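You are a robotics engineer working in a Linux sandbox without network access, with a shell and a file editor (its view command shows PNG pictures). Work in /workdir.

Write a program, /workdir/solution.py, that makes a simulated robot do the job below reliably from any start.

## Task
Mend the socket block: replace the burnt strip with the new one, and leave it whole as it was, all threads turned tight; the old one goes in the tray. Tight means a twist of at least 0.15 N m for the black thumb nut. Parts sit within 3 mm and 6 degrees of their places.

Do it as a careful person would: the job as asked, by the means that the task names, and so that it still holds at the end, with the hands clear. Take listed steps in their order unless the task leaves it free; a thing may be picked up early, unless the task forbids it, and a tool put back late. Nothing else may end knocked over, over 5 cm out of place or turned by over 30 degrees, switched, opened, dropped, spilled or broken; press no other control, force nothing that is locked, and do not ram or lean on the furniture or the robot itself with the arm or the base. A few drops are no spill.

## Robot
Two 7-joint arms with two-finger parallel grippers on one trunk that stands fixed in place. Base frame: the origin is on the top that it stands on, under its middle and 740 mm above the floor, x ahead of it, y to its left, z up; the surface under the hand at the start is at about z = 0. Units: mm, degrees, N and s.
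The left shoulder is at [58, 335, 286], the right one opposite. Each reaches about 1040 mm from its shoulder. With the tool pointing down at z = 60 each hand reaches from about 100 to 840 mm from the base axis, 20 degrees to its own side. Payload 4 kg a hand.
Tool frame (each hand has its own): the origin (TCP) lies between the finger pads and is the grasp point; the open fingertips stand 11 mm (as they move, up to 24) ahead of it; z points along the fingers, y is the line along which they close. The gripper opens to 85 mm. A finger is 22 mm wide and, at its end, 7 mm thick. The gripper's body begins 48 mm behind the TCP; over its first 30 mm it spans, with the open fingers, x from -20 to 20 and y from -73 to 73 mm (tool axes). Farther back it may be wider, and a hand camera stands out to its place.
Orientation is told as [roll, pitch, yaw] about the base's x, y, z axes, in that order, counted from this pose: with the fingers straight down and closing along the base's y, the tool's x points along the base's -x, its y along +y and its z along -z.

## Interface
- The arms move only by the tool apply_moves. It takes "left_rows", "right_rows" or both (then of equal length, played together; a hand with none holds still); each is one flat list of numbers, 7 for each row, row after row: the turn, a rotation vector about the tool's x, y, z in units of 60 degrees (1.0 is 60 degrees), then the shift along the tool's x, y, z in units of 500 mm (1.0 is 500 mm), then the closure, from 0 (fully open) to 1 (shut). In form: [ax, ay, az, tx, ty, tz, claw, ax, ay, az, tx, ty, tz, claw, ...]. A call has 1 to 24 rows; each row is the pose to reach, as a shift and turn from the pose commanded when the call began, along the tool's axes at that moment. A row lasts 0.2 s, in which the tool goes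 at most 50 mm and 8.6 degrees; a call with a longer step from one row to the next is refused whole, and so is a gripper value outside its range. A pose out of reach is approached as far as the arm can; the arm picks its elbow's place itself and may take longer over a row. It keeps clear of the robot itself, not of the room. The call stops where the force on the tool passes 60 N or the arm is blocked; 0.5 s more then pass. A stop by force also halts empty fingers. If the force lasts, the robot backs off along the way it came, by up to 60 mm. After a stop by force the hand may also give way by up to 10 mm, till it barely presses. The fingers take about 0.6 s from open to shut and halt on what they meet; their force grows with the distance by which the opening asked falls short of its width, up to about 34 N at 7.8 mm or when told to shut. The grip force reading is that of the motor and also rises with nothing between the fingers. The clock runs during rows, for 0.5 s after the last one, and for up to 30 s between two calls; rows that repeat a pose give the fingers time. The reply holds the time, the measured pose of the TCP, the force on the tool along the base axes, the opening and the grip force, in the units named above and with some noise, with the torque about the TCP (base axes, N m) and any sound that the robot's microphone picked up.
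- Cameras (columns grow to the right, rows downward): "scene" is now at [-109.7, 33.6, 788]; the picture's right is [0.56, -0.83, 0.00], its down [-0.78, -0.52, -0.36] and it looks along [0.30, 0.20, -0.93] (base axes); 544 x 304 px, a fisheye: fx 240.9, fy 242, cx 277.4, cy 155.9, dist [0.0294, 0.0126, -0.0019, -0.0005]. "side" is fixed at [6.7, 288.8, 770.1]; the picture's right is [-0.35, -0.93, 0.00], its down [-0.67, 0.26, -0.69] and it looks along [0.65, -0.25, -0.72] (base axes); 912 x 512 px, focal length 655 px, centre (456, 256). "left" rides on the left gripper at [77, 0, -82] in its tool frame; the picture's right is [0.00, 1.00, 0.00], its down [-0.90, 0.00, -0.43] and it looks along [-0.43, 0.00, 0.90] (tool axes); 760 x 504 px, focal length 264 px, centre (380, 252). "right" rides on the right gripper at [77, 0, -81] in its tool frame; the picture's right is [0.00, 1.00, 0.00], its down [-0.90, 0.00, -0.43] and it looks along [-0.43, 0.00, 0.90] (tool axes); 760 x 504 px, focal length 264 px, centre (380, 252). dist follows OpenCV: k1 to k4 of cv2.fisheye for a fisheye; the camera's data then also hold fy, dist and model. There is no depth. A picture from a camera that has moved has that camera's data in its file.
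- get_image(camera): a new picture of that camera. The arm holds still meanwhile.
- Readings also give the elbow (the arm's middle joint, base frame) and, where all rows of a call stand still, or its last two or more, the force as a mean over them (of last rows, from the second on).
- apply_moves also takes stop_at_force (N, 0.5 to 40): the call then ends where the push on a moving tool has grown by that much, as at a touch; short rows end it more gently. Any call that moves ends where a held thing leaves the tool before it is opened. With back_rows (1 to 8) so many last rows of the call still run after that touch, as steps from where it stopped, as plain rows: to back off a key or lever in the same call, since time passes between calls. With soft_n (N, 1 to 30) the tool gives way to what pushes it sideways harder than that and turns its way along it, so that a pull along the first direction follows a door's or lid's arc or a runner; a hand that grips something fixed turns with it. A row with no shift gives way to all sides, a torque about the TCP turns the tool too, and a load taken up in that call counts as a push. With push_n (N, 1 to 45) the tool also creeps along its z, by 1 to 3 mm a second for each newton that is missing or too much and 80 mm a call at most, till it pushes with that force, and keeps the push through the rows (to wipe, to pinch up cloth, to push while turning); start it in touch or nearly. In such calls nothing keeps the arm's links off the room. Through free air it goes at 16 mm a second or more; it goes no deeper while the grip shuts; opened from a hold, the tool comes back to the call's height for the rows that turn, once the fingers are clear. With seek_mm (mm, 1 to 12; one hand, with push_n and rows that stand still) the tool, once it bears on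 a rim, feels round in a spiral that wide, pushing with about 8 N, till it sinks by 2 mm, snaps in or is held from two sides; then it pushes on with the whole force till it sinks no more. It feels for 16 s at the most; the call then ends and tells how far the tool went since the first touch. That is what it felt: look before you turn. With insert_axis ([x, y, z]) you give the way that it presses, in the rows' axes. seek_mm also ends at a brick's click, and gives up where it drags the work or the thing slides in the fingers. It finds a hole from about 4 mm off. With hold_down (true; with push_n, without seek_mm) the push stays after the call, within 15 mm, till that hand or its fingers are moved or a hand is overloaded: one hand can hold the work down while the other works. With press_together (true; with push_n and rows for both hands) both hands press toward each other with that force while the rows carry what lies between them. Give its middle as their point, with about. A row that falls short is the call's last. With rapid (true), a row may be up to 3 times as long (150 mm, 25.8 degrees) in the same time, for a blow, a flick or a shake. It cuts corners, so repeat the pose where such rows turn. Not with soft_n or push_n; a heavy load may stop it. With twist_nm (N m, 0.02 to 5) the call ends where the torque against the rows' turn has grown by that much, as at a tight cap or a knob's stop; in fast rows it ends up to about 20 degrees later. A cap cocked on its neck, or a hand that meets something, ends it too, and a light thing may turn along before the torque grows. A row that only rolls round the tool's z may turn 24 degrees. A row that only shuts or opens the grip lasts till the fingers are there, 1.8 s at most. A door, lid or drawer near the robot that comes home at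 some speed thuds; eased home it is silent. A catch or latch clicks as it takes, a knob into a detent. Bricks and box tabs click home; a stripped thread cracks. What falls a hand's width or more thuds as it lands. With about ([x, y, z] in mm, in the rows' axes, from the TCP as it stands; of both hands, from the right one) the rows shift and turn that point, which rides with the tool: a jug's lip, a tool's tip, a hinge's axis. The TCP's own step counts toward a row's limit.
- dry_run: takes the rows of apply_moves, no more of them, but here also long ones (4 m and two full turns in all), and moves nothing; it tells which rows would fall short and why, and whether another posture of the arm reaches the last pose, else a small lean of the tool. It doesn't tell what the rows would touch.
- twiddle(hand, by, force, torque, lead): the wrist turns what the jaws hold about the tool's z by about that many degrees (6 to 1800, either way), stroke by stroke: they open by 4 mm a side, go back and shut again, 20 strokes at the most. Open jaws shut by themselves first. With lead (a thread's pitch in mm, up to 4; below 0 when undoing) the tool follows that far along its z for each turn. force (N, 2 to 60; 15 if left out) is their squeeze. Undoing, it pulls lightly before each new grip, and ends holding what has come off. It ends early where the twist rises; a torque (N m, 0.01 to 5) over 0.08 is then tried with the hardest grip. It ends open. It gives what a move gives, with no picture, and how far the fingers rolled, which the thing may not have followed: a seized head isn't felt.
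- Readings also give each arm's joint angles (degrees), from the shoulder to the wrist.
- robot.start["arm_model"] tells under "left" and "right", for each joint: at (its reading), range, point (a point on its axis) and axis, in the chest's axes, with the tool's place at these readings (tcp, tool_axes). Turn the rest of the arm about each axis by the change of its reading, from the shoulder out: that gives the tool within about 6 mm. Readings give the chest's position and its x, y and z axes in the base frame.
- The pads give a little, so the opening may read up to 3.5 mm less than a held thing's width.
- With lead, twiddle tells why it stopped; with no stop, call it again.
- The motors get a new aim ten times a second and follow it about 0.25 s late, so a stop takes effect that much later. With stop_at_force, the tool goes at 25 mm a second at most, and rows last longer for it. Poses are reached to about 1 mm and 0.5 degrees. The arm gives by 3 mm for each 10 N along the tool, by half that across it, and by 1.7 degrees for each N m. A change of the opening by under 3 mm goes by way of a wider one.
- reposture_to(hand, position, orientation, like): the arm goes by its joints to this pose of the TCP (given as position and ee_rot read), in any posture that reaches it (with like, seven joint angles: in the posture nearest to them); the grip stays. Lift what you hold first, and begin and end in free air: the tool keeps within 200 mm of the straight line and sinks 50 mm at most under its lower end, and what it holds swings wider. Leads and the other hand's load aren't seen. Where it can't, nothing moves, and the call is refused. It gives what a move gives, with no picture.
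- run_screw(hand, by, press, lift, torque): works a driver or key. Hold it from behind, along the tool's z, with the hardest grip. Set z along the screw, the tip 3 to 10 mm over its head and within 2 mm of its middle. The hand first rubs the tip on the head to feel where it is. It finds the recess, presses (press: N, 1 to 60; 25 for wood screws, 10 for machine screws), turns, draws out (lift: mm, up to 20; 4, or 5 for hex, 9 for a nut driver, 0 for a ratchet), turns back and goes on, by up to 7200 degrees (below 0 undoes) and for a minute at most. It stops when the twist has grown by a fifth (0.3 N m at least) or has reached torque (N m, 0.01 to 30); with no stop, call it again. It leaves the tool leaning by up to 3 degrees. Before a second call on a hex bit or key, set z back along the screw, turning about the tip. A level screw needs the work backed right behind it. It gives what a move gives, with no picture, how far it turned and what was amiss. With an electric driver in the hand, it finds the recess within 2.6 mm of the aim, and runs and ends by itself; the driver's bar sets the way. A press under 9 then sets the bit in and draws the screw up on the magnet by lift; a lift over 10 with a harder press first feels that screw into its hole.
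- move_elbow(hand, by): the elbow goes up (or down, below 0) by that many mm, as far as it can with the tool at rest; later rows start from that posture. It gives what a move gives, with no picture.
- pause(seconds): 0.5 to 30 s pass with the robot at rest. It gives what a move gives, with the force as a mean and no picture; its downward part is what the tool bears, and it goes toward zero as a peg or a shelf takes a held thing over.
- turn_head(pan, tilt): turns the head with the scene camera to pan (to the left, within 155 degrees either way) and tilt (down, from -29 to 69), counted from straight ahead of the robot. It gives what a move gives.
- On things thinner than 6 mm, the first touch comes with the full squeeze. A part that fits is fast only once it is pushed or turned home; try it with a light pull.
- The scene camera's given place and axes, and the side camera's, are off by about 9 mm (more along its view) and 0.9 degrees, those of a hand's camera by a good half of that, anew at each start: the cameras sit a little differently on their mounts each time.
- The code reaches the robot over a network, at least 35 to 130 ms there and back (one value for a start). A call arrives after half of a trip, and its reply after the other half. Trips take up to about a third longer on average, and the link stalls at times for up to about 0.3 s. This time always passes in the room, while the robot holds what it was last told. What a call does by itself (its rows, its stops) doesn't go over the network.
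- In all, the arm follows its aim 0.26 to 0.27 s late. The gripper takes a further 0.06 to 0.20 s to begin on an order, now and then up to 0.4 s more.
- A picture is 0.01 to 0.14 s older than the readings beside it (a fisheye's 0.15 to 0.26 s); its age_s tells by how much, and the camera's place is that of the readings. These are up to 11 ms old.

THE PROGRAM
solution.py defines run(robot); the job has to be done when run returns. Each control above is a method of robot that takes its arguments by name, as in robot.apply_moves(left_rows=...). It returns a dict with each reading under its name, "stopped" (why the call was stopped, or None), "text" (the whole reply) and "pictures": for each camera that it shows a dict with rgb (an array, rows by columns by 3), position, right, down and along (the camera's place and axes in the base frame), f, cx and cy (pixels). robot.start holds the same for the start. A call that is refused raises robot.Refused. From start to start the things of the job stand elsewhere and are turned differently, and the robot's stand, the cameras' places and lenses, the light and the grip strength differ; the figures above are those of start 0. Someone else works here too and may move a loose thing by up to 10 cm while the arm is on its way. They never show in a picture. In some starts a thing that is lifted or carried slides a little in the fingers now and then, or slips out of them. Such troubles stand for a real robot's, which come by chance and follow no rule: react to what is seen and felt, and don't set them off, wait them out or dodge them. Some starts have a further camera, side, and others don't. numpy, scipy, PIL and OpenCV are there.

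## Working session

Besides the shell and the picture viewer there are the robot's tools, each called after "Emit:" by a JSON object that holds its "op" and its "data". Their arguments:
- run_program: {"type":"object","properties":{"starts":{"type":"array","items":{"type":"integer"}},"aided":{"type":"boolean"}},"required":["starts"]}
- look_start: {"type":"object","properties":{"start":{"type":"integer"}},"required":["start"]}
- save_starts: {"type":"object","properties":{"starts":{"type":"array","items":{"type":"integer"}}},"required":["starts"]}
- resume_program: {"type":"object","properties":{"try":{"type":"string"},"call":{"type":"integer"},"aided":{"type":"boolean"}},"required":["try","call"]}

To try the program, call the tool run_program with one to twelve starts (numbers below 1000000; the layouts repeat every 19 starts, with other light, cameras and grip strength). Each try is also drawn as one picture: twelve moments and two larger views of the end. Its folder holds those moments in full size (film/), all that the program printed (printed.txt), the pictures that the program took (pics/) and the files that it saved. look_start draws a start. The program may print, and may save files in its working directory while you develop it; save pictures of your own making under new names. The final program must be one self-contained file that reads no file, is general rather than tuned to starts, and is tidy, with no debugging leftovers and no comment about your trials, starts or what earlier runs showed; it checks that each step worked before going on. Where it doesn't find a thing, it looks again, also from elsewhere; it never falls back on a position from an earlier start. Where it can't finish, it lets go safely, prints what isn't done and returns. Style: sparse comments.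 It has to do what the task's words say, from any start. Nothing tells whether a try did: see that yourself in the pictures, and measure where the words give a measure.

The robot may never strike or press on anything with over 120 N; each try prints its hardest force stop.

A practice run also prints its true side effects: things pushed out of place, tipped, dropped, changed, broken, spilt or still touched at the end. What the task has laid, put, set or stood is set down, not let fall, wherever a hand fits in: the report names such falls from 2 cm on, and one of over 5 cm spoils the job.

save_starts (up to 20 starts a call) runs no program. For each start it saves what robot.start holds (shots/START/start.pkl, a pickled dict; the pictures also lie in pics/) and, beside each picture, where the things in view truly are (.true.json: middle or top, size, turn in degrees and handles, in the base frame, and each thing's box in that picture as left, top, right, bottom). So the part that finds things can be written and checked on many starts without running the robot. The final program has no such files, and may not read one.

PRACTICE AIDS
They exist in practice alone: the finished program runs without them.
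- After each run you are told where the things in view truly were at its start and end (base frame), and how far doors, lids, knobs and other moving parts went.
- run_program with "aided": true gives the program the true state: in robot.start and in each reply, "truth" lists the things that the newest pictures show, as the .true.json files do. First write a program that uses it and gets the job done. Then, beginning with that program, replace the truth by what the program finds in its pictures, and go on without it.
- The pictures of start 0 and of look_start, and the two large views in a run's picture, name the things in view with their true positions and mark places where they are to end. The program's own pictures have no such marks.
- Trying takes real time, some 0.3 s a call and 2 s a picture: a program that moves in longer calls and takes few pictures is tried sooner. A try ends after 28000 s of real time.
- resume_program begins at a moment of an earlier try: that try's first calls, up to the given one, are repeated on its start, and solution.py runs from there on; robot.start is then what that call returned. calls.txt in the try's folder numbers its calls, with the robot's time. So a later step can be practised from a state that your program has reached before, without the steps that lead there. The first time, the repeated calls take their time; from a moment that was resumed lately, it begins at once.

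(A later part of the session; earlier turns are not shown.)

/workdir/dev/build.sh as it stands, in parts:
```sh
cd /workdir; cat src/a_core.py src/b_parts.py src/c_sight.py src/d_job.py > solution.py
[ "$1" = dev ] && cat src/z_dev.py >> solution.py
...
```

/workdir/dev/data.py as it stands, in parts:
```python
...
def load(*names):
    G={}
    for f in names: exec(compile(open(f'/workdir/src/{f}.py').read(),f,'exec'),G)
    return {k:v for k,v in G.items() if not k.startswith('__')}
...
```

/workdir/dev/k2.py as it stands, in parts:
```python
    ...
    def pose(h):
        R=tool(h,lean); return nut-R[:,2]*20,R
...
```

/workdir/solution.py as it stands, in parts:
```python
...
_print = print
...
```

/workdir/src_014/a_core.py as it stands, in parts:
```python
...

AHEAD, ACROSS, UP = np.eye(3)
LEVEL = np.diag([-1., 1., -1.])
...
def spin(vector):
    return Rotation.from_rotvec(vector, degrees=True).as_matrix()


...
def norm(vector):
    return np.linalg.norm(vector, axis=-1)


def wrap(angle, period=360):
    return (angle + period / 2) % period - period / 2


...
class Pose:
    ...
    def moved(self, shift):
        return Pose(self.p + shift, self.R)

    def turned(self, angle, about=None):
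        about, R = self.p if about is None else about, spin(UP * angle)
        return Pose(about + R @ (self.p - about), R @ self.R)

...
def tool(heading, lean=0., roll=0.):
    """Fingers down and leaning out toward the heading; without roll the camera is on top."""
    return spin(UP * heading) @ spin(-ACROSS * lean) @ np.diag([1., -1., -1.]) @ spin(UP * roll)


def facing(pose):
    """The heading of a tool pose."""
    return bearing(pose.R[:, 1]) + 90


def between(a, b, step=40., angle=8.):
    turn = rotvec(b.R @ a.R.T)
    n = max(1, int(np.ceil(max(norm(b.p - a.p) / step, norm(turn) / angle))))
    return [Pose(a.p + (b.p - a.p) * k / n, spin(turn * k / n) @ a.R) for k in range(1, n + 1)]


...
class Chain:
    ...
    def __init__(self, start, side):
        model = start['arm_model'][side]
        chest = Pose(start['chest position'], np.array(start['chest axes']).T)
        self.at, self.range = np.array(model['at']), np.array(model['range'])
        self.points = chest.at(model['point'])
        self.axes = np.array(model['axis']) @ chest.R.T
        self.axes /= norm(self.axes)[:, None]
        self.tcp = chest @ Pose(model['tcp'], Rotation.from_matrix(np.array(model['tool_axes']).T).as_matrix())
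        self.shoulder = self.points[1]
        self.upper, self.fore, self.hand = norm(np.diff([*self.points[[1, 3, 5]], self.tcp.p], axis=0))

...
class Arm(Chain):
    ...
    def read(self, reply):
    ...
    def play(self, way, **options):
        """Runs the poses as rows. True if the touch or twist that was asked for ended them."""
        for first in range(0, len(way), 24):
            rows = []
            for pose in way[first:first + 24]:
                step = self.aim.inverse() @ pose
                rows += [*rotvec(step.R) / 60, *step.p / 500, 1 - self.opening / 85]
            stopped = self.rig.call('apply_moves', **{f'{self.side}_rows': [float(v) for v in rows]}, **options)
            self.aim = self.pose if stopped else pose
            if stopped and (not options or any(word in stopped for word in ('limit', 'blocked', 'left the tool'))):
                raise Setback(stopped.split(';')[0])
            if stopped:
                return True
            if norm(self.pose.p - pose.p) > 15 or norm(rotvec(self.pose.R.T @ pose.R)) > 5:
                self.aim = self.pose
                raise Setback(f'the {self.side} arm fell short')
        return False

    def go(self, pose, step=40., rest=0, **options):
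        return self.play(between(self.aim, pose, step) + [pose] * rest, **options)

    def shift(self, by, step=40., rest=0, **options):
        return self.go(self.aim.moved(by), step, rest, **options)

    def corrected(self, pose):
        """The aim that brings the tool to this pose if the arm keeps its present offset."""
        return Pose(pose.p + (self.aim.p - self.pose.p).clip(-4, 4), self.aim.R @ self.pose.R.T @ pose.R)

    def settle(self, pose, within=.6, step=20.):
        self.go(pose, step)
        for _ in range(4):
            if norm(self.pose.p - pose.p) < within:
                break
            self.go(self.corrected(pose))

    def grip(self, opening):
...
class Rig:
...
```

View /workdir/pics/m.png

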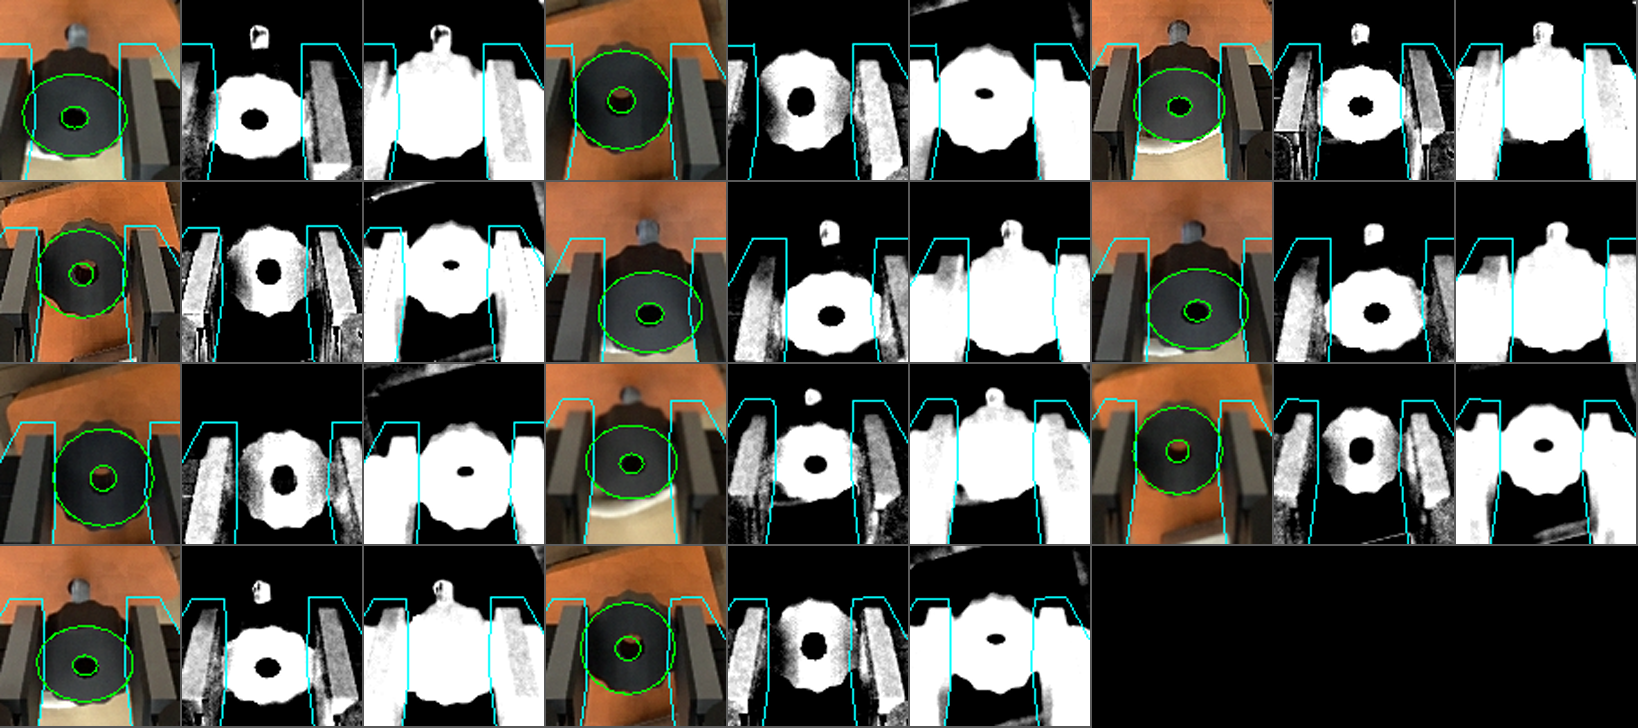

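```bash
cd /workdir && grep -A24 "^563 " runs/016_start63/trace.txt | grep -v held | cut -c1-330; grep -A8 "^910 " runs/016_start63/trace.txt | cut -c1-200; grep -h -o "stopped in row.*" runs/016_*/trace.txt | sed -E 's/row [0-9]+ \([a-z]+ hand\)//' | sort | uniq -c
```

```text
563 893.1 l put_in<lower<fit_nut {'stop_at_force': 3} p[524.8, 71.7, 78.7] w23.9 g37 f[0.6, -0.5, -0.3] tq[0.01, -0.01, -0.01] stopped in row 4 (left hand): the force on the tool changed by as much as was asked; the commanded pose now lies on the row's line, as far along as the tool got 
564 910.6 l put_in<lower<fit_nut {'seek_mm': 3, 'push_n': 10} p[523.2, 72.1, 72.8] w23.9 g37 f[0.0, -0.19, 7.45] tq[-0.06, 0.01, 0.01]  
## 911   seek None [523.2, 72.1, 72.8] ['the left tool went since the first touch: [-1.0, 0.3, -0.2]']
## 911   seat [-0.6  0.4 -0.6]
565 911.4 l turn_to<screw_on<fit_nut  p[523.2, 72.0, 72.9] w23.9 g37 f[4.5, -1.1, 5.2] tq[-0.26, -0.07, 0.02]  
   aim left 523.20 72.10 72.80 523.20 72.10 72.80 524.03 71.76 74.49 523.20 72.00 72.90 1.00
566 914.3 l turn_to<screw_on<fit_nut {'twist_nm': 0.12} p[523.9, 71.7, 72.3] w23.9 g37 f[6.0, -3.8, 5.2] tq[-0.07, -0.07, 0.02]  
   aim left 524.03 71.76 74.49 523.20 72.00 72.90 524.03 71.76 74.49 523.90 71.70 72.30 7.00
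567 915.7 l grip<regrip<screw_on  p[523.9, 71.7, 72.3] w39.9 g0 f[0.01, 0.16, -0.2] tq[0.01, 0.02, 0.01]  
   aim left 524.03 71.76 74.49 523.90 71.70 72.30 524.03 71.76 74.49 523.90 71.70 72.30 1.00
568 916.6 l turn_to<regrip<screw_on  p[521.3, 73.6, 68.6] w39.9 g0 f[0.1, -0.4, -0.2] tq[0.02, -0.01, 0.0]  
   aim left 524.03 71.76 74.49 523.90 71.70 72.30 524.03 71.76 74.08 521.30 73.60 68.60 1.00
569 922.1 l turn_to<regrip<screw_on  p[520.5, 73.7, 68.3] w39.9 g0 f[-0.2, 0.6, -0.5] tq[0.01, 0.02, -0.02]  
   aim left 524.03 71.76 74.08 521.30 73.60 68.60 524.03 71.76 74.08 520.50 73.70 68.30 14.00
570 923.4 l grip<regrip<screw_on  p[521.5, 75.1, 68.6] w25.5 g36 f[1.6, 0.81, 0.35] tq[0.01, -0.04, 0.0]  
   aim left 524.03 71.76 74.08 520.50 73.70 68.30 524.03 71.76 74.08 521.50 75.10 68.60 1.00
571 928.1 l turn_to<screw_on<fit_nut {'twist_nm': 0.12} p[517.5, 72.4, 67.7] w25.5 g37 f[-4.0, -2.8, -0.1] tq[0.02, 0.0, 0.01]  
   aim left 524.03 71.76 74.08 521.50 75.10 68.60 524.03 71.76 74.08 517.50 72.40 67.70 14.00
572 929.7 l grip<regrip<screw_on  p[517.4, 72.4, 67.6] w40.2 g0 f[0.27, 0.0, -0.02] tq[-0.02, 0.02, 0.02]  
   aim left 524.03 71.76 74.08 517.50 72.40 67.70 524.03 71.76 74.08 517.40 72.40 67.60 1.00
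573 931.4 l turn_to<regrip<screw_on  p[521.5, 73.2, 67.6] w40.2 g0 f[-0.7, -0.1, -0.6] tq[0.03, 0.0, 0.01]  
   aim left 524.03 71.76 74.08 517.40 72.40 67.60 524.03 71.76 73.25 521.50 73.20 67.60 1.00
574 936.3 l turn_to<regrip<screw_on  p[520.6, 73.5, 67.8] w40.2 g0 f[-0.1, 0.3, -0.3] tq[0.01, -0.02, 0.02]  
910 1592.4 l travel<press_outlets  p[725.1, 72.4, 90.0] w0.0 g26 f[-0.4, -0.2, -0.3] tq[-0.03, 0.02, -0.02]  
   aim left 632.58 73.01 155.78 633.60 70.80 154.10 724.08 73.19 88.49 725.10 72.40 90.00 3.00
911 1595.3 l press_outlets {'stop_at_force': 12} p[723.9, 72.7, 75.4] w0.0 g27 f[-1.5, 0.6, 8.9] tq[-0.02, 0.08, 0.01]  
   aim left 724.08 73.19 88.49 725.10 72.40 90.00 723.06 73.97 66.99 723.90 72.70 75.40 11.00
## 1595 Setback: the fingers did not find an outlet.
912 1596.7 l grip<recover  p[723.8, 73.0, 75.9] w10.0 g0 f[-0.2, 0.41, 0.59] tq[-0.03, 0.01, -0.02]  
   aim left 723.06 73.97 66.99 723.90 72.70 75.40 723.06 73.97 66.99 723.80 73.00 75.90 1.00
913 1598.0 l back_off<recover  p[723.1, 74.6, 111.8] w10.0 g0 f[0.2, 0.3, 0.5] tq[-0.02, 0.01, 0.01]  
   aim left 723.06 73.97 66.99 723.80 73.00 75.90 723.06 73.97 111.99 723.10 74.60 111.80 3.00
      3 stopped in : it sank and bears again, or is held from two sides; the commanded pose is now the measured one 
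      1 stopped in : it sank and bears again, or is held from two sides; the commanded pose is now the measured one [519.3, 72.6, 74.4] ['the left tool went since the first touch: [-3.0, 0.0, -0.1]']
      1 stopped in : it sank and bears again, or is held from two sides; the commanded pose is now the measured one [778.8, 73.9, 76.4] ['the left tool went since the first touch: [2.4, -0.6, -0.2]']
      1 stopped in : it sank and bears again, or is held from two sides; the commanded pose is now the measured one [780.5, 71.7, 77.2] ['the left tool went since the first touch: [1.1, 0.0, -0.2]']
     82 stopped in : the force on the tool changed by as much as was asked; the commanded pose now lies on the row's line, as far along as the tool got 
      1 stopped in : the force on the tool changed by as much as was asked; the commanded pose now lies on the row's line, as far along as the tool got pop
      8 stopped in : the force on the tool changed by as much as was asked; the commanded pose now lies on the row's line, as far along as the tool got snap
      1 stopped in : the held thing left the tool.
      1 stopped in : the held thing left the tool; the commanded pose is now the measured one 
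     11 stopped in : the torque grew by the amount asked; the commanded pose is now the measured one 
      2 stopped in : the torque grew by the amount asked; the commanded pose is now the measured one pop
```

```bash
cd /workdir && python3 - <<'E'
exec(open('dev/sub.py').read()) if False else None
open('dev/sub.py','w').write('''def sub(f, pairs):
    s=open(f).read()
    for a,b in pairs:
        assert s.count(a)==1,(s.count(a),a)
        s=s.replace(a,b)
    open(f,'w').write(s)
''')
exec(open('dev/sub.py').read())
sub('src/a_core.py',[
("""            self.aim = self.pose if stopped else pose
""","""            if stopped and "row's line" in stopped:
                self.aim = min(between(self.aim, pose, .1, .1), key=lambda step: norm(step.p - self.pose.p))
            else:
                self.aim = self.pose if stopped else pose
"""),
("""        self.go(pose, step)
        for _ in range(4):
            if norm(self.pose.p - pose.p) < within:
                break
            self.go(self.corrected(pose))
""","""        self.go(self.corrected(pose) if norm(pose.p - self.pose.p) < 25 else pose, step)
        for _ in range(4):
            miss = pose.p - self.pose.p
            if norm(miss * (1, 1, .4)) < within:
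                break
            self.go(Pose(self.aim.p + .7 * miss.clip(-6, 6), self.corrected(pose).R))

    def press(self, force, way=None, **options):
        \"\"\"Pushes down with that force, then eases off till the tool barely bears.\"\"\"
        self.play(way or [self.aim] * 3, push_n=force, insert_axis=(-UP @ self.aim.R).tolist(), **options)
        for _ in range(6):
            if norm(self.force) < 1.5:
                break
            self.shift(.45 * self.force, rest=2)
        self.aim = self.pose
"""),
])
E
cat > dev/x_cov.py <<'E'
class R2:
    def __init__(s, r, n): s.r = r; s.start = {**r.start, 'arm_model': MODEL, 'chest position': [0, 0, 286], 'chest axes': np.eye(3).tolist()}; s.Refused = r.Refused
    def __getattr__(s, n):
        def f(**k): s.last = getattr(s.r, n)(**k); return s.last
        return f
def run(robot):
    r = R2(robot, 73); rig = Rig(r); arm = rig.arms[0]
    def base():
        t = sorted([t for t in r.last.get('truth', []) if 'outlet' in t['name']], key=lambda t: t['centre'][0]); c = [t for t in r.last.get('truth', []) if 'cover' in t['name']]
        return ' '.join('%d,%d,%d/%d/%d' % (*x['centre'], wrap(x['yaw'], 180), x['tilt']) for x in t + c)
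    def say(*a): _print('%.0f' % r.last['t'], *a, arm.pose.p, '%.1f' % facing(arm.pose), arm.force, repr(rig.heard), base(), flush=True); rig.heard = ''
    seat = Pose((656.3, 72.3, 47.0), tool(-.11))
    def wiggle(force, radius, yaw, n=16):
        a = arm.aim
        return [a.moved(radius * min(1, k / 8) * (spin(UP * 45 * k) @ AHEAD)).turned(yaw * np.sin(k * 1.26)) for k in range(1, n)] + [a]
    for name, off in PLAN:
        aim = seat.moved((off[0], off[1], 0)).turned(off[2])
        arm.settle(aim.moved(UP * 19), .6, 4)
        arm.go(arm.corrected(aim.moved(-UP * 6)), 2, stop_at_force=5); say('==', name, off)
        for k in range(2):
            if arm.pose.p[2] < seat.p[2] + 1.5: break
            if name == 'seek': arm.press(10, seek_mm=3); say('   seek', r.last['stopped'])
            if name == 'soft': arm.press(8, [arm.aim] * 12, soft_n=1); say('   soft')
            if name == 'wig':
                arm.press(3, wiggle(3, 1.5 + k, .8)); say('   wig')
        if arm.pose.p[2] < seat.p[2] + 1.5: seat = arm.pose
        arm.shift(UP * (seat.p[2] + 24 - arm.pose.p[2]), 3); say('   up')
OFFS = [(0, 0, 0), (2, 0, 0), (0, -2, 0), (0, 0, 1.2), (-1.5, 1.5, -.8)]
PLAN = [(n, o) for n in ('wig', 'seek') for o in OFFS]
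E
python3 - <<'E'
import pickle
st=pickle.load(open('/workdir/shots/0/start.pkl','rb'))
open('/workdir/dev/x_model.py','w').write('MODEL = '+repr(st['arm_model'])+'\n')
E
cat dev/x_model.py dev/x_cov.py > /tmp/x.py; cat src/a_core.py /tmp/x.py | sed 's/_print/print/' > solution.py; sed -i 's/^AHEAD, ACROSS/np.set_printoptions(precision=1, suppress=True)\nAHEAD, ACROSS/' solution.py; python3 -c "import ast;ast.parse(open('solution.py').read())"; sed -n '530,536p' runs/016_start73/calls.txt
```

```text
530 852.1 s apply_moves
531 854.1 s apply_moves
532 856.3 s apply_moves
533 859.1 s apply_moves
534 859.2 s get_image
535 860.5 s apply_moves
536 861.3 s apply_moves
```

Emit:
{"op": "resume_program", "data": {"try": "016_start73", "call": 534, "aided": true}}

```text
start 73: the program crashed; ended at 897 s after 22 calls; force stops 0; side effects: xb cover is still touched; picture: runs/017_start73/film.png
truly, at the start (base frame, mm): new strip middle [993.0, -151.0, 14.0], turned 161.0 degrees; orange block cover middle [655.0, 70.0, 30.0], turned 180.0 degrees; white outlet middle [725.0, 70.0, 43.0], turned 180.0 degrees; white outlet middle [655.0, 70.0, 43.0], turned 180.0 degrees; white outlet middle [585.0, 70.0, 43.0], turned 180.0 degrees; black thumb nut middle [786.0, 70.0, 49.0], turned -180.0 degrees; black thumb nut middle [524.0, 70.0, 49.0], turned -180.0 degrees; tray top [372.0, -68.0, 14.0], turned 0.0 degrees; socket block leaflet middle [584.0, -285.0, 133.0], turned 174.0 degrees; tray middle [372.0, -68.0, 21.0], turned -180.0 degrees; plywood repair board middle [655.0, 10.0, 8.0], turned -180.0 degrees; grey socket block base middle [630.0, 92.0, 32.0], turned 180.0 degrees
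truly, at the end (base frame, mm): blue contact strip middle [656.0, 55.0, 26.0], turned 180.0 degrees; new strip middle [656.0, 83.0, 26.0], turned 180.0 degrees; orange block cover middle [657.0, 69.0, 30.0], turned 180.0 degrees; white outlet middle [726.0, 70.0, 43.0], turned 180.0 degrees; white outlet middle [656.0, 70.0, 43.0], turned 179.0 degrees; white outlet middle [586.0, 70.0, 43.0], turned -180.0 degrees; black thumb nut middle [794.0, 191.0, 8.0], turned -112.0 degrees; black thumb nut middle [446.0, 201.0, 8.0], turned -82.0 degrees; burnt strip middle [372.0, -65.0, 22.0], turned 180.0 degrees; tray top [372.0, -67.0, 14.0], turned 0.0 degrees; grey socket block base middle [631.0, 91.0, 32.0], turned 180.0 degrees; plywood repair board middle [655.0, 11.0, 8.0], turned 180.0 degrees; tray middle [372.0, -67.0, 21.0], turned 180.0 degrees; socket block leaflet middle [584.0, -285.0, 133.0], turned 174.0 degrees
868 == wig (0, 0, 0) [656.7  72.   47.3] 0.1 [-0.9 -2.4  0.7] '' 586,71,43/1/0 656,71,43/-1/0 726,71,43/0/0 656,72,30/0/0
870    up [656.   72.5  70.4] 0.1 [-0.1  0.   0. ] '' 586,71,43/1/0 656,71,43/-1/0 726,71,43/0/0 656,73,53/0/0
874 == wig (2, 0, 0) [657.2  71.3  62.4] 0.1 [-0.9  0.1  0.3] '' 586,71,43/1/0 656,71,43/-1/0 726,71,43/0/0 657,71,45/0/0
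880    wig [656.8  71.3  57.3] -0.2 [-1.   0.3 -0.9] 'pop' 586,71,43/0/0 656,71,43/-1/0 726,71,43/0/0 657,71,40/0/0
886    wig [656.6  71.   47.8] -0.4 [-1.3 -0.5 -0.2] 'pop' 586,71,43/0/0 656,70,43/-1/0 726,70,43/0/0 656,71,31/0/0
888    up [655.6  70.4  73.5] 0.0 [-0.8  0.1 -0.6] '' 586,71,43/0/0 656,71,43/-1/0 726,70,43/0/0 655,70,56/0/0
893 == wig (0, -2, 0) [656.9  68.3  63.3] -0.5 [-0.6  0.6 -0.6] '' 586,71,43/0/0 656,71,43/-1/0 726,70,43/0/0 657,68,46/-1/0
Traceback (most recent call last):
  File "solution.py", line 385, in run
    arm.press(3, wiggle(3, 1.5 + k, .8)); say('   wig')
    ~~~~~~~~~^^^^^^^^^^^^^^^^^^^^^^^^^^^
  File "solution.py", line 319, in press
    self.play(way or [self.aim] * 3, push_n=force, insert_axis=(-UP @ self.aim.R).tolist(), **options)
    ~~~~~~~~~^^^^^^^^^^^^^^^^^^^^^^^^^^^^^^^^^^^^^^^^^^^^^^^^^^^^^^^^^^^^^^^^^^^^^^^^^^^^^^^^^^^^^^^^^
  File "solution.py", line 296, in play
    raise Setback(f'the {self.side} arm fell short')
<run_path>.Setback: the left arm fell short
```

```bash
cd /workdir; ls; ls dev src; wc -l src/*; cat dev/build.sh; cat src/a_core.py
```

```text
dev
pics
runs
shots
solution.py
src
src_014
start0
tools_layout.py
dev:
allfake.sh
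build.sh
cal0.py
col.py
d_job_truth.py
data.py
e1.py
e10.py
e11.py
e2.py
e3.py
e4.py
e5.py
e6.py
e7.py
e8.py
e9.py
fake.py
k1.py
k2.py
kin.py
lib0.py
lib1.py
model.py
mont.py
o2.py
ortho.py
ov.py
ov2.py
pr.sh
sub.py
t1.py
t2.py
t3.py
t4.py
t5.py
t6.py
t_core.py
tr.py
u1.py
u2.py
u3.py
u4.py
u5.py
x_cov.py
x_model.py
x_nut.py

src:
a_core.py
b_parts.py
c_sight.py
c_truth.py
d_job.py
z_dev.py
  358 src/a_core.py
   76 src/b_parts.py
  275 src/c_sight.py
   40 src/c_truth.py
  915 src/d_job.py
   92 src/z_dev.py
 1756 total
cd /workdir; cat src/a_core.py src/b_parts.py src/c_sight.py src/d_job.py > solution.py
[ "$1" = dev ] && cat src/z_dev.py >> solution.py
[ -n "$2" ] && cat $2 >> solution.py
python3 -c "import ast;ast.parse(open('solution.py').read())"; wc -l solution.py
"""Mends the socket block: swaps its burnt strip for the new one and closes it up again.

Lengths are in mm, angles in degrees. A part's frame has its origin under its middle and x along it.
"""
from contextlib import suppress
from itertools import product

import cv2
import numpy as np
from scipy.optimize import least_squares
from scipy.spatial import ConvexHull
from scipy.spatial.transform import Rotation
from scipy.special import expit

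AHEAD, ACROSS, UP = np.eye(3)
LEVEL = np.diag([-1., 1., -1.])


class Setback(Exception):
    """A step did not work, but may be tried again."""


class Blind(Setback):
    """The camera can't get a view of a place."""


class Stuck(Exception):
    """The job cannot go on."""


# ---------------------------------------------------------------- geometry

def spin(vector):
    return Rotation.from_rotvec(vector, degrees=True).as_matrix()


def rotvec(R):
    return Rotation.from_matrix(R).as_rotvec(degrees=True)


def norm(vector):
    return np.linalg.norm(vector, axis=-1)


def wrap(angle, period=360):
    return (angle + period / 2) % period - period / 2


def bearing(vector):
    return np.degrees(np.arctan2(vector[1], vector[0]))


def angle_about(axis, a, b):
    return np.degrees(np.arctan2(np.cross(a, b) @ axis, a @ b - (a @ axis) * (b @ axis)))


class Pose:
    def __init__(self, p, R=np.eye(3)):
        self.p, self.R = np.array(p, float), R

    def __matmul__(self, other):
        return Pose(self.at(other.p), self.R @ other.R)

    def at(self, points):
        return np.asarray(points, float) @ self.R.T + self.p

    def local(self, points):
        return (np.asarray(points, float) - self.p) @ self.R

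    def inverse(self):
        return Pose(-self.p @ self.R, self.R.T)

    def moved(self, shift):
        return Pose(self.p + shift, self.R)

    def turned(self, angle, about=None):
        about, R = self.p if about is None else about, spin(UP * angle)
        return Pose(about + R @ (self.p - about), R @ self.R)

    @property
    def heading(self):
        return bearing(self.R[:, 1]) - 90

    @property
    def tilt(self):
        return np.degrees(np.arccos(np.clip(self.R[2, 2], -1, 1)))


def flat(point, heading=0.):
    return Pose(point, spin(UP * heading))


def tool(heading, lean=0., roll=0.):
    """Fingers down and leaning out toward the heading; without roll the camera is on top."""
    return spin(UP * heading) @ spin(-ACROSS * lean) @ np.diag([1., -1., -1.]) @ spin(UP * roll)


def facing(pose):
    """The heading of a tool pose."""
    return bearing(pose.R[:, 1]) + 90


def between(a, b, step=40., angle=8.):
    turn = rotvec(b.R @ a.R.T)
    n = max(1, int(np.ceil(max(norm(b.p - a.p) / step, norm(turn) / angle))))
    return [Pose(a.p + (b.p - a.p) * k / n, spin(turn * k / n) @ a.R) for k in range(1, n + 1)]


def box(length, width, top, bottom=0.):
    return np.array(list(product((-length / 2, length / 2), (-width / 2, width / 2), (bottom, top))))


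def rounded(length, width, radius, top, bottom=0., steps=3):
    """The corners of a box whose upright edges are rounded."""
    arc = np.radians(np.linspace(0, 90, steps))
    quarter = np.c_[length / 2 - radius * (1 - np.cos(arc)), width / 2 - radius * (1 - np.sin(arc))]
    return np.array([(x * a, y * b, z) for x, y in quarter for a in (-1, 1) for b in (-1, 1) for z in (bottom, top)])


class Solid:
    """A convex obstacle. Moving things are lists of balls: x, y, z, radius."""

    def __init__(self, corners, margin=1.5):
        self.planes, self.margin = ConvexHull(corners).equations, margin

    def gap(self, balls):
        outside = (balls[:, :3] @ self.planes[:, :3].T + self.planes[:, 3]).max(1)
        return (outside - balls[:, 3]).min() - self.margin


def placed(pose, balls):
    return np.hstack([pose.at(balls[:, :3]), balls[:, 3:]])


def apart(a, b):
    return (norm(a[:, None, :3] - b[None, :, :3]) - a[:, None, 3] - b[None, :, 3]).min()


# ---------------------------------------------------------------- the arms

def tip_ahead(width):
    return np.interp(width, (30, 46, 58, 85), (24, 22, 19.6, 11))


def hand_balls(width):
    tip, half = tip_ahead(width), width / 2
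    balls = [(0, 0, -100, 40), (0, 0, -140, 46), (77, 0, -95, 28)]
    for side in (-1, 1):
        balls += [(x, side * (half + 3.5), tip - back, 4) for x in (-7, 0, 7) for back in (4, 12, 20, 28, 36)]
        balls += [(x, side * (half + 10), tip - 50, 11) for x in (-5, 5)]
        balls += [(0, side * (half / 2 + 27), -45, 17), (0, side * (46 + half / 4), -65, 20),
                  (0, side * 35, -90, 26), (55, side * 25, -150, 26)]
    return np.array(balls, float)


def pinch(point, heading, lean, clear, width, roll=0.):
    """The tool pose whose fingertips close over the point and keep that far above it."""
    R = tool(heading, lean, roll)
    rise = clear + 11 * np.sin(np.radians(lean)) + 4 * np.cos(np.radians(lean))
    return Pose(point + UP * rise - R[:, 2] * (tip_ahead(width) - 4), R)


class Chain:
    """The kinematics of one arm."""

    def __init__(self, start, side):
        model = start['arm_model'][side]
        chest = Pose(start['chest position'], np.array(start['chest axes']).T)
        self.at, self.range = np.array(model['at']), np.array(model['range'])
        self.points = chest.at(model['point'])
        self.axes = np.array(model['axis']) @ chest.R.T
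        self.axes /= norm(self.axes)[:, None]
        self.tcp = chest @ Pose(model['tcp'], Rotation.from_matrix(np.array(model['tool_axes']).T).as_matrix())
        self.shoulder = self.points[1]
        self.upper, self.fore, self.hand = norm(np.diff([*self.points[[1, 3, 5]], self.tcp.p], axis=0))

    def forward(self, q):
        turns = spin(self.axes * (q - self.at)[:, None])
        R, shift = np.eye(3), np.zeros(3)
        joints, axes = np.empty((7, 3)), np.empty((7, 3))
        for i in range(7):
            joints[i], axes[i] = R @ self.points[i] + shift, R @ self.axes[i]
            R = R @ turns[i]
            shift = joints[i] - R @ self.points[i]
        return Pose(shift, R) @ self.tcp, joints, axes

    def allowed(self, q):
        return q[3] > 10 and np.all(q > self.range[:, 0] + 4) and np.all(q < self.range[:, 1] - 4)

    def wrist(self, pose):
        return pose.p - pose.R[:, 2] * self.hand - self.shoulder

    def reaches(self, pose):
        return 262 < norm(self.wrist(pose)) < self.upper + self.fore - 4

    def azimuth(self, point):
        return bearing(point - self.shoulder)

    def solve(self, pose, swivel=0.):
        """Joint angles for the pose with the third joint at the swivel, or None."""
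        if not self.reaches(pose):
            return None
        wrist, a, b = self.wrist(pose), self.upper, self.fore
        d = norm(wrist)
        q = np.zeros(7)
        q[:4] = (bearing(wrist) * self.axes[0, 2],
                 np.degrees(np.arccos(wrist[2] / d) - np.arccos((a * a + d * d - b * b) / (2 * a * d))),
                 swivel, np.degrees(np.arccos((d * d - a * a - b * b) / (2 * a * b))))
        for _ in range(12):
            straight, joints, axes = self.forward(q)
            miss = wrist + self.shoulder - joints[5]
            if norm(miss) < .5:
                break
            slope = np.cross(axes[:2], joints[5] - joints[:2]).T
            slope = np.c_[slope, np.cross(axes[3], joints[5] - joints[3])]
            q[[0, 1, 3]] += np.degrees(np.linalg.lstsq(slope, miss, rcond=None)[0]).clip(-20, 20)
        else:
            return None
        found = []
        hinge = np.cross(straight.R[:, 2], pose.R[:, 2]) + 1e-9 * axes[5]
        for sign in (1, -1):
            bent = q.copy()
            bent[4] = angle_about(axes[4], axes[5], sign * hinge)
            bent[5] = sign * angle_about(hinge / norm(hinge), straight.R[:, 2], pose.R[:, 2])
            unrolled, _, last = self.forward(bent)
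            bent[6] = angle_about(last[6], unrolled.R[:, 0], pose.R[:, 0])
            if self.allowed(bent):
                found.append(bent)
        return min(found, key=lambda q: abs(q[4]), default=None)

    def trace(self, q, way):
        """The postures that the arm takes along these rows, or None where it can't follow them."""
        postures = []
        for pose in way:
            before = q
            for _ in range(15):
                now, joints, axes = self.forward(q)
                miss = np.r_[(pose.p - now.p) / 1000, np.radians(rotvec(pose.R @ now.R.T))]
                if np.abs(miss).max() < 2e-4:
                    break
                J = np.vstack([np.cross(axes, now.p - joints).T / 1000, axes.T])
                step = np.degrees(J.T @ np.linalg.solve(J @ J.T + 1e-6 * np.eye(6), miss))
                q = q + step * min(1, 10 / np.abs(step).max())
            else:
                return None
            if not self.allowed(q) or np.abs(q - before).max() > 35:
                return None
            postures.append(q)
        return postures

    def balls(self, q, width):
        pose, joints, _ = self.forward(q)
        links = [np.linspace((*joints[0], 50), (*joints[1], 56), 3),
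                 np.linspace((*joints[1], 56), (*joints[3], 60), 10),
                 np.linspace((*joints[3], 60), (*joints[5], 54), 8),
                 np.linspace((*joints[5], 58), (*pose.at([0, 0, -175]), 46), 4)]
        return np.vstack([*links, placed(pose, hand_balls(width))])


class Arm(Chain):
    def __init__(self, rig, side):
        super().__init__(rig.robot.start, side)
        self.rig, self.side = rig, side
        self.read(rig.robot.start)
        self.aim = self.pose
        self.opening = 0. if self.squeeze > 10 else min(self.width, 85.)

    def read(self, reply):
        def value(name):
            return reply[f'{self.side}_{name}']
        R = Rotation.from_euler('xyz', value('ee_rot'), degrees=True).as_matrix() @ LEVEL
        self.pose, self.q = Pose(value('position'), R), np.array(value('joint angles'))
        self.width, self.squeeze = value('gripper_width'), value('finger_force')
        self.force = np.array(reply.get(f'{self.side}_mean force', value('wrist_force')))
        self.torque = np.array(value('wrist_torque'))

    def play(self, way, **options):
        """Runs the poses as rows. True if the touch or twist that was asked for ended them."""
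        for first in range(0, len(way), 24):
            rows = []
            for pose in way[first:first + 24]:
                step = self.aim.inverse() @ pose
                rows += [*rotvec(step.R) / 60, *step.p / 500, 1 - self.opening / 85]
            stopped = self.rig.call('apply_moves', **{f'{self.side}_rows': [float(v) for v in rows]}, **options)
            if stopped and "row's line" in stopped:
                self.aim = min(between(self.aim, pose, .1, .1), key=lambda step: norm(step.p - self.pose.p))
            else:
                self.aim = self.pose if stopped else pose
            if stopped and (not options or any(word in stopped for word in ('limit', 'blocked', 'left the tool'))):
                raise Setback(stopped.split(';')[0])
            if stopped:
                return True
            if norm(self.pose.p - pose.p) > 15 or norm(rotvec(self.pose.R.T @ pose.R)) > 5:
                self.aim = self.pose
                raise Setback(f'the {self.side} arm fell short')
        return False

    def go(self, pose, step=40., rest=0, **options):
        return self.play(between(self.aim, pose, step) + [pose] * rest, **options)

    def shift(self, by, step=40., rest=0, **options):
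        return self.go(self.aim.moved(by), step, rest, **options)

    def corrected(self, pose):
        """The aim that brings the tool to this pose if the arm keeps its present offset."""
        return Pose(pose.p + (self.aim.p - self.pose.p).clip(-4, 4), self.aim.R @ self.pose.R.T @ pose.R)

    def settle(self, pose, within=.6, step=20.):
        self.go(self.corrected(pose) if norm(pose.p - self.pose.p) < 25 else pose, step)
        for _ in range(4):
            miss = pose.p - self.pose.p
            if norm(miss * (1, 1, .4)) < within:
                break
            self.go(Pose(self.aim.p + .7 * miss.clip(-6, 6), self.corrected(pose).R))

    def press(self, force, way=None, **options):
        """Pushes down with that force, then eases off till the tool barely bears."""
        self.play(way or [self.aim] * 3, push_n=force, insert_axis=(-UP @ self.aim.R).tolist(), **options)
        for _ in range(6):
            if norm(self.force) < 1.5:
                break
            self.shift(.45 * self.force, rest=2)
        self.aim = self.pose

    def grip(self, opening):
        self.opening = opening
        self.play([self.aim])

    def swing(self, q):
        pose = self.forward(q)[0]
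        orientation = Rotation.from_matrix(pose.R @ LEVEL).as_euler('xyz', degrees=True)
        stopped = self.rig.call('reposture_to', hand=self.side, position=pose.p.tolist(),
                                orientation=orientation.tolist(), like=q.tolist())
        self.aim = pose
        if stopped or norm(self.pose.p - pose.p) > 15:
            self.aim = self.pose
            raise Setback(stopped or f'the {self.side} arm fell short')


class Rig:
    def __init__(self, robot):
        self.robot, self.heard = robot, ''
        self.arms = [Arm(self, side) for side in ('left', 'right')]

    def call(self, name, **arguments):
        try:
            reply = getattr(self.robot, name)(**arguments)
        except self.robot.Refused as refusal:
            raise Setback(f'{name} was refused: {refusal}')
        for arm in self.arms:
            arm.read(reply)
        self.heard += str(reply.get('heard', ''))
        return reply['stopped']

    def other(self, arm):
        return self.arms[arm is self.arms[0]]
```

```bash
cd /workdir; cat src/b_parts.py
```

```text
# ---------------------------------------------------------------- the things

class Look:
    """What shows of a thing in one colour: convex pieces, each added to (1) or cut from (0) those before."""

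    def __init__(self, colour, *pieces):
        self.colour, self.pieces = colour, pieces
        self.corners = np.vstack([corners for corners, _ in pieces])

    def repeated(self, shifts):
        return Look(self.colour, *[(corners + shift, solid) for shift in shifts for corners, solid in self.pieces])


class Kind:
    """A sort of thing: its size, its sharp marks, its rougher outline, and how the fingers take it."""

    def __init__(self, name, size, marks, outline=(), held=0, opening=0, clear=0, grips=(0,), period=180):
        self.name, self.size, self.period = name, size, period
        self.marks, self.looks = marks, [*marks, *outline]
        self.held, self.opening, self.clear, self.grips = held, opening, clear, grips
        length, width, height = size
        self.long = length > 100
        self.step = 2. if self.long else 1.5
        along, across = (np.linspace(4 - d / 2, d / 2 - 4, int(d // 14) + 2) for d in (length, width))
        self.balls = np.array([(x, y, z, 4) for x in along for y in across for z in (4, height - 4)])


# Places in the block's frame, whose origin is on the table.
OUTLETS, STUDS, CHANNEL = (70, 0, -70), (131, -131), 14
BOARD_TOP, BASE_TOP, OUTLET_FOOT, COVER_TOP, OUTLET_TOP, STUD_TOP = 10, 18, 34, 42, 52, 54
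BOARD = np.array([(-410, -200), (410, 80)])
TRAY_FLOOR = 4
PITCH, THREAD = 1., 6.
TIGHT, FIRM = .22, .33

PINS = Look('pin', *[(piece + ACROSS * side * v, 1) for side in (-1, 1)
                     for piece, v in ((rounded(4.4, 4.4, 2.2, 18, 18), 9.4), (box(7.8, 1.8, 18, 18), 6.2))])
FACE = Look('white', (rounded(42, 38, 4, 18, 18), 1))
SHELL = Look('orange', (rounded(300, 58, 3, 24), 1), *[(box(42.5, 38.5, 24, 24) + AHEAD * u, 0) for u in OUTLETS])
INSERTS = [box(39, 8, 10.5, 10.5) + AHEAD * u for u in OUTLETS]
RIBS = [box(length, 12, 15, 10) + AHEAD * u for u, length in ((-95, 10), (-35, 30), (35, 30), (95, 10))]
SEATS = [(u, 0, OUTLET_FOOT) for u in OUTLETS]

NUT = Kind('thumb nut', (26, 26, 15),
           [Look('slate', (rounded(24.6, 24.6, 12.3, 15, 15, 5), 1), (rounded(6.4, 6.4, 3.2, 15, 15, 4), 0))],
           [Look('black', (rounded(24.6, 24.6, 12.3, 15, 0, 5), 1))], held=25, opening=40, clear=2, period=15)
COVER = Kind('cover', (300, 58, 24), [SHELL], held=58, opening=78, clear=9)
OUTLET = Kind('outlet', (50, 46, 18), [PINS], [FACE], held=38, opening=56, clear=8.5)
NEW = Kind('new strip', (200, 12, 15), [Look('red', (box(200, 12, 10), 1), *product(INSERTS, [0]), *product(RIBS, [1])),
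                                        Look('brass', *product(INSERTS, [1]), *product(RIBS, [0]))],
           held=12, opening=30, clear=8.2, grips=(-35, 35))
BURNT = Kind('burnt strip', (200, 12, 15), [Look('scorched', *product(INSERTS, [1]), *product(RIBS, [0]))],
             held=12, opening=22, clear=8.2, grips=(-35, 35))
TRAY = Kind('tray', (240, 85, 22), [Look('grey', (np.vstack([rounded(240, 85, 9, 22, 22), box(228, 74, 0)]), 1))])
BASE = Kind('base of the block', (300, 58, BASE_TOP), [Look('grey', (box(300, 58, BASE_TOP, BOARD_TOP), 1))])
BLOCK = Kind('socket block', (300, 58, OUTLET_TOP), [PINS.repeated(SEATS)], [FACE.repeated(SEATS)])
LEAFLET = Look('paper', (np.array([(x, y, z) for x in (-210., 210.) for y, z in ((96, 0), (-96, 0), (-39, 265))]), 1))


class Part:
    """A thing with its place in the block's frame, its pose as last known and a spot to put it down on."""

    def __init__(self, kind, *home):
        self.kind, self.home = kind, flat(home)
        self.pose = self.spot = None
        self.steady = False

    def solid(self, pose=None):
        return Solid((pose or self.pose).at(box(*self.kind.size)))


def board_inset(block, points):
    """How far inside the repair board's edge the points lie."""
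    local = block.local(points)[..., :2]
    return np.minimum(local - BOARD[0], BOARD[1] - local).min(-1)
```

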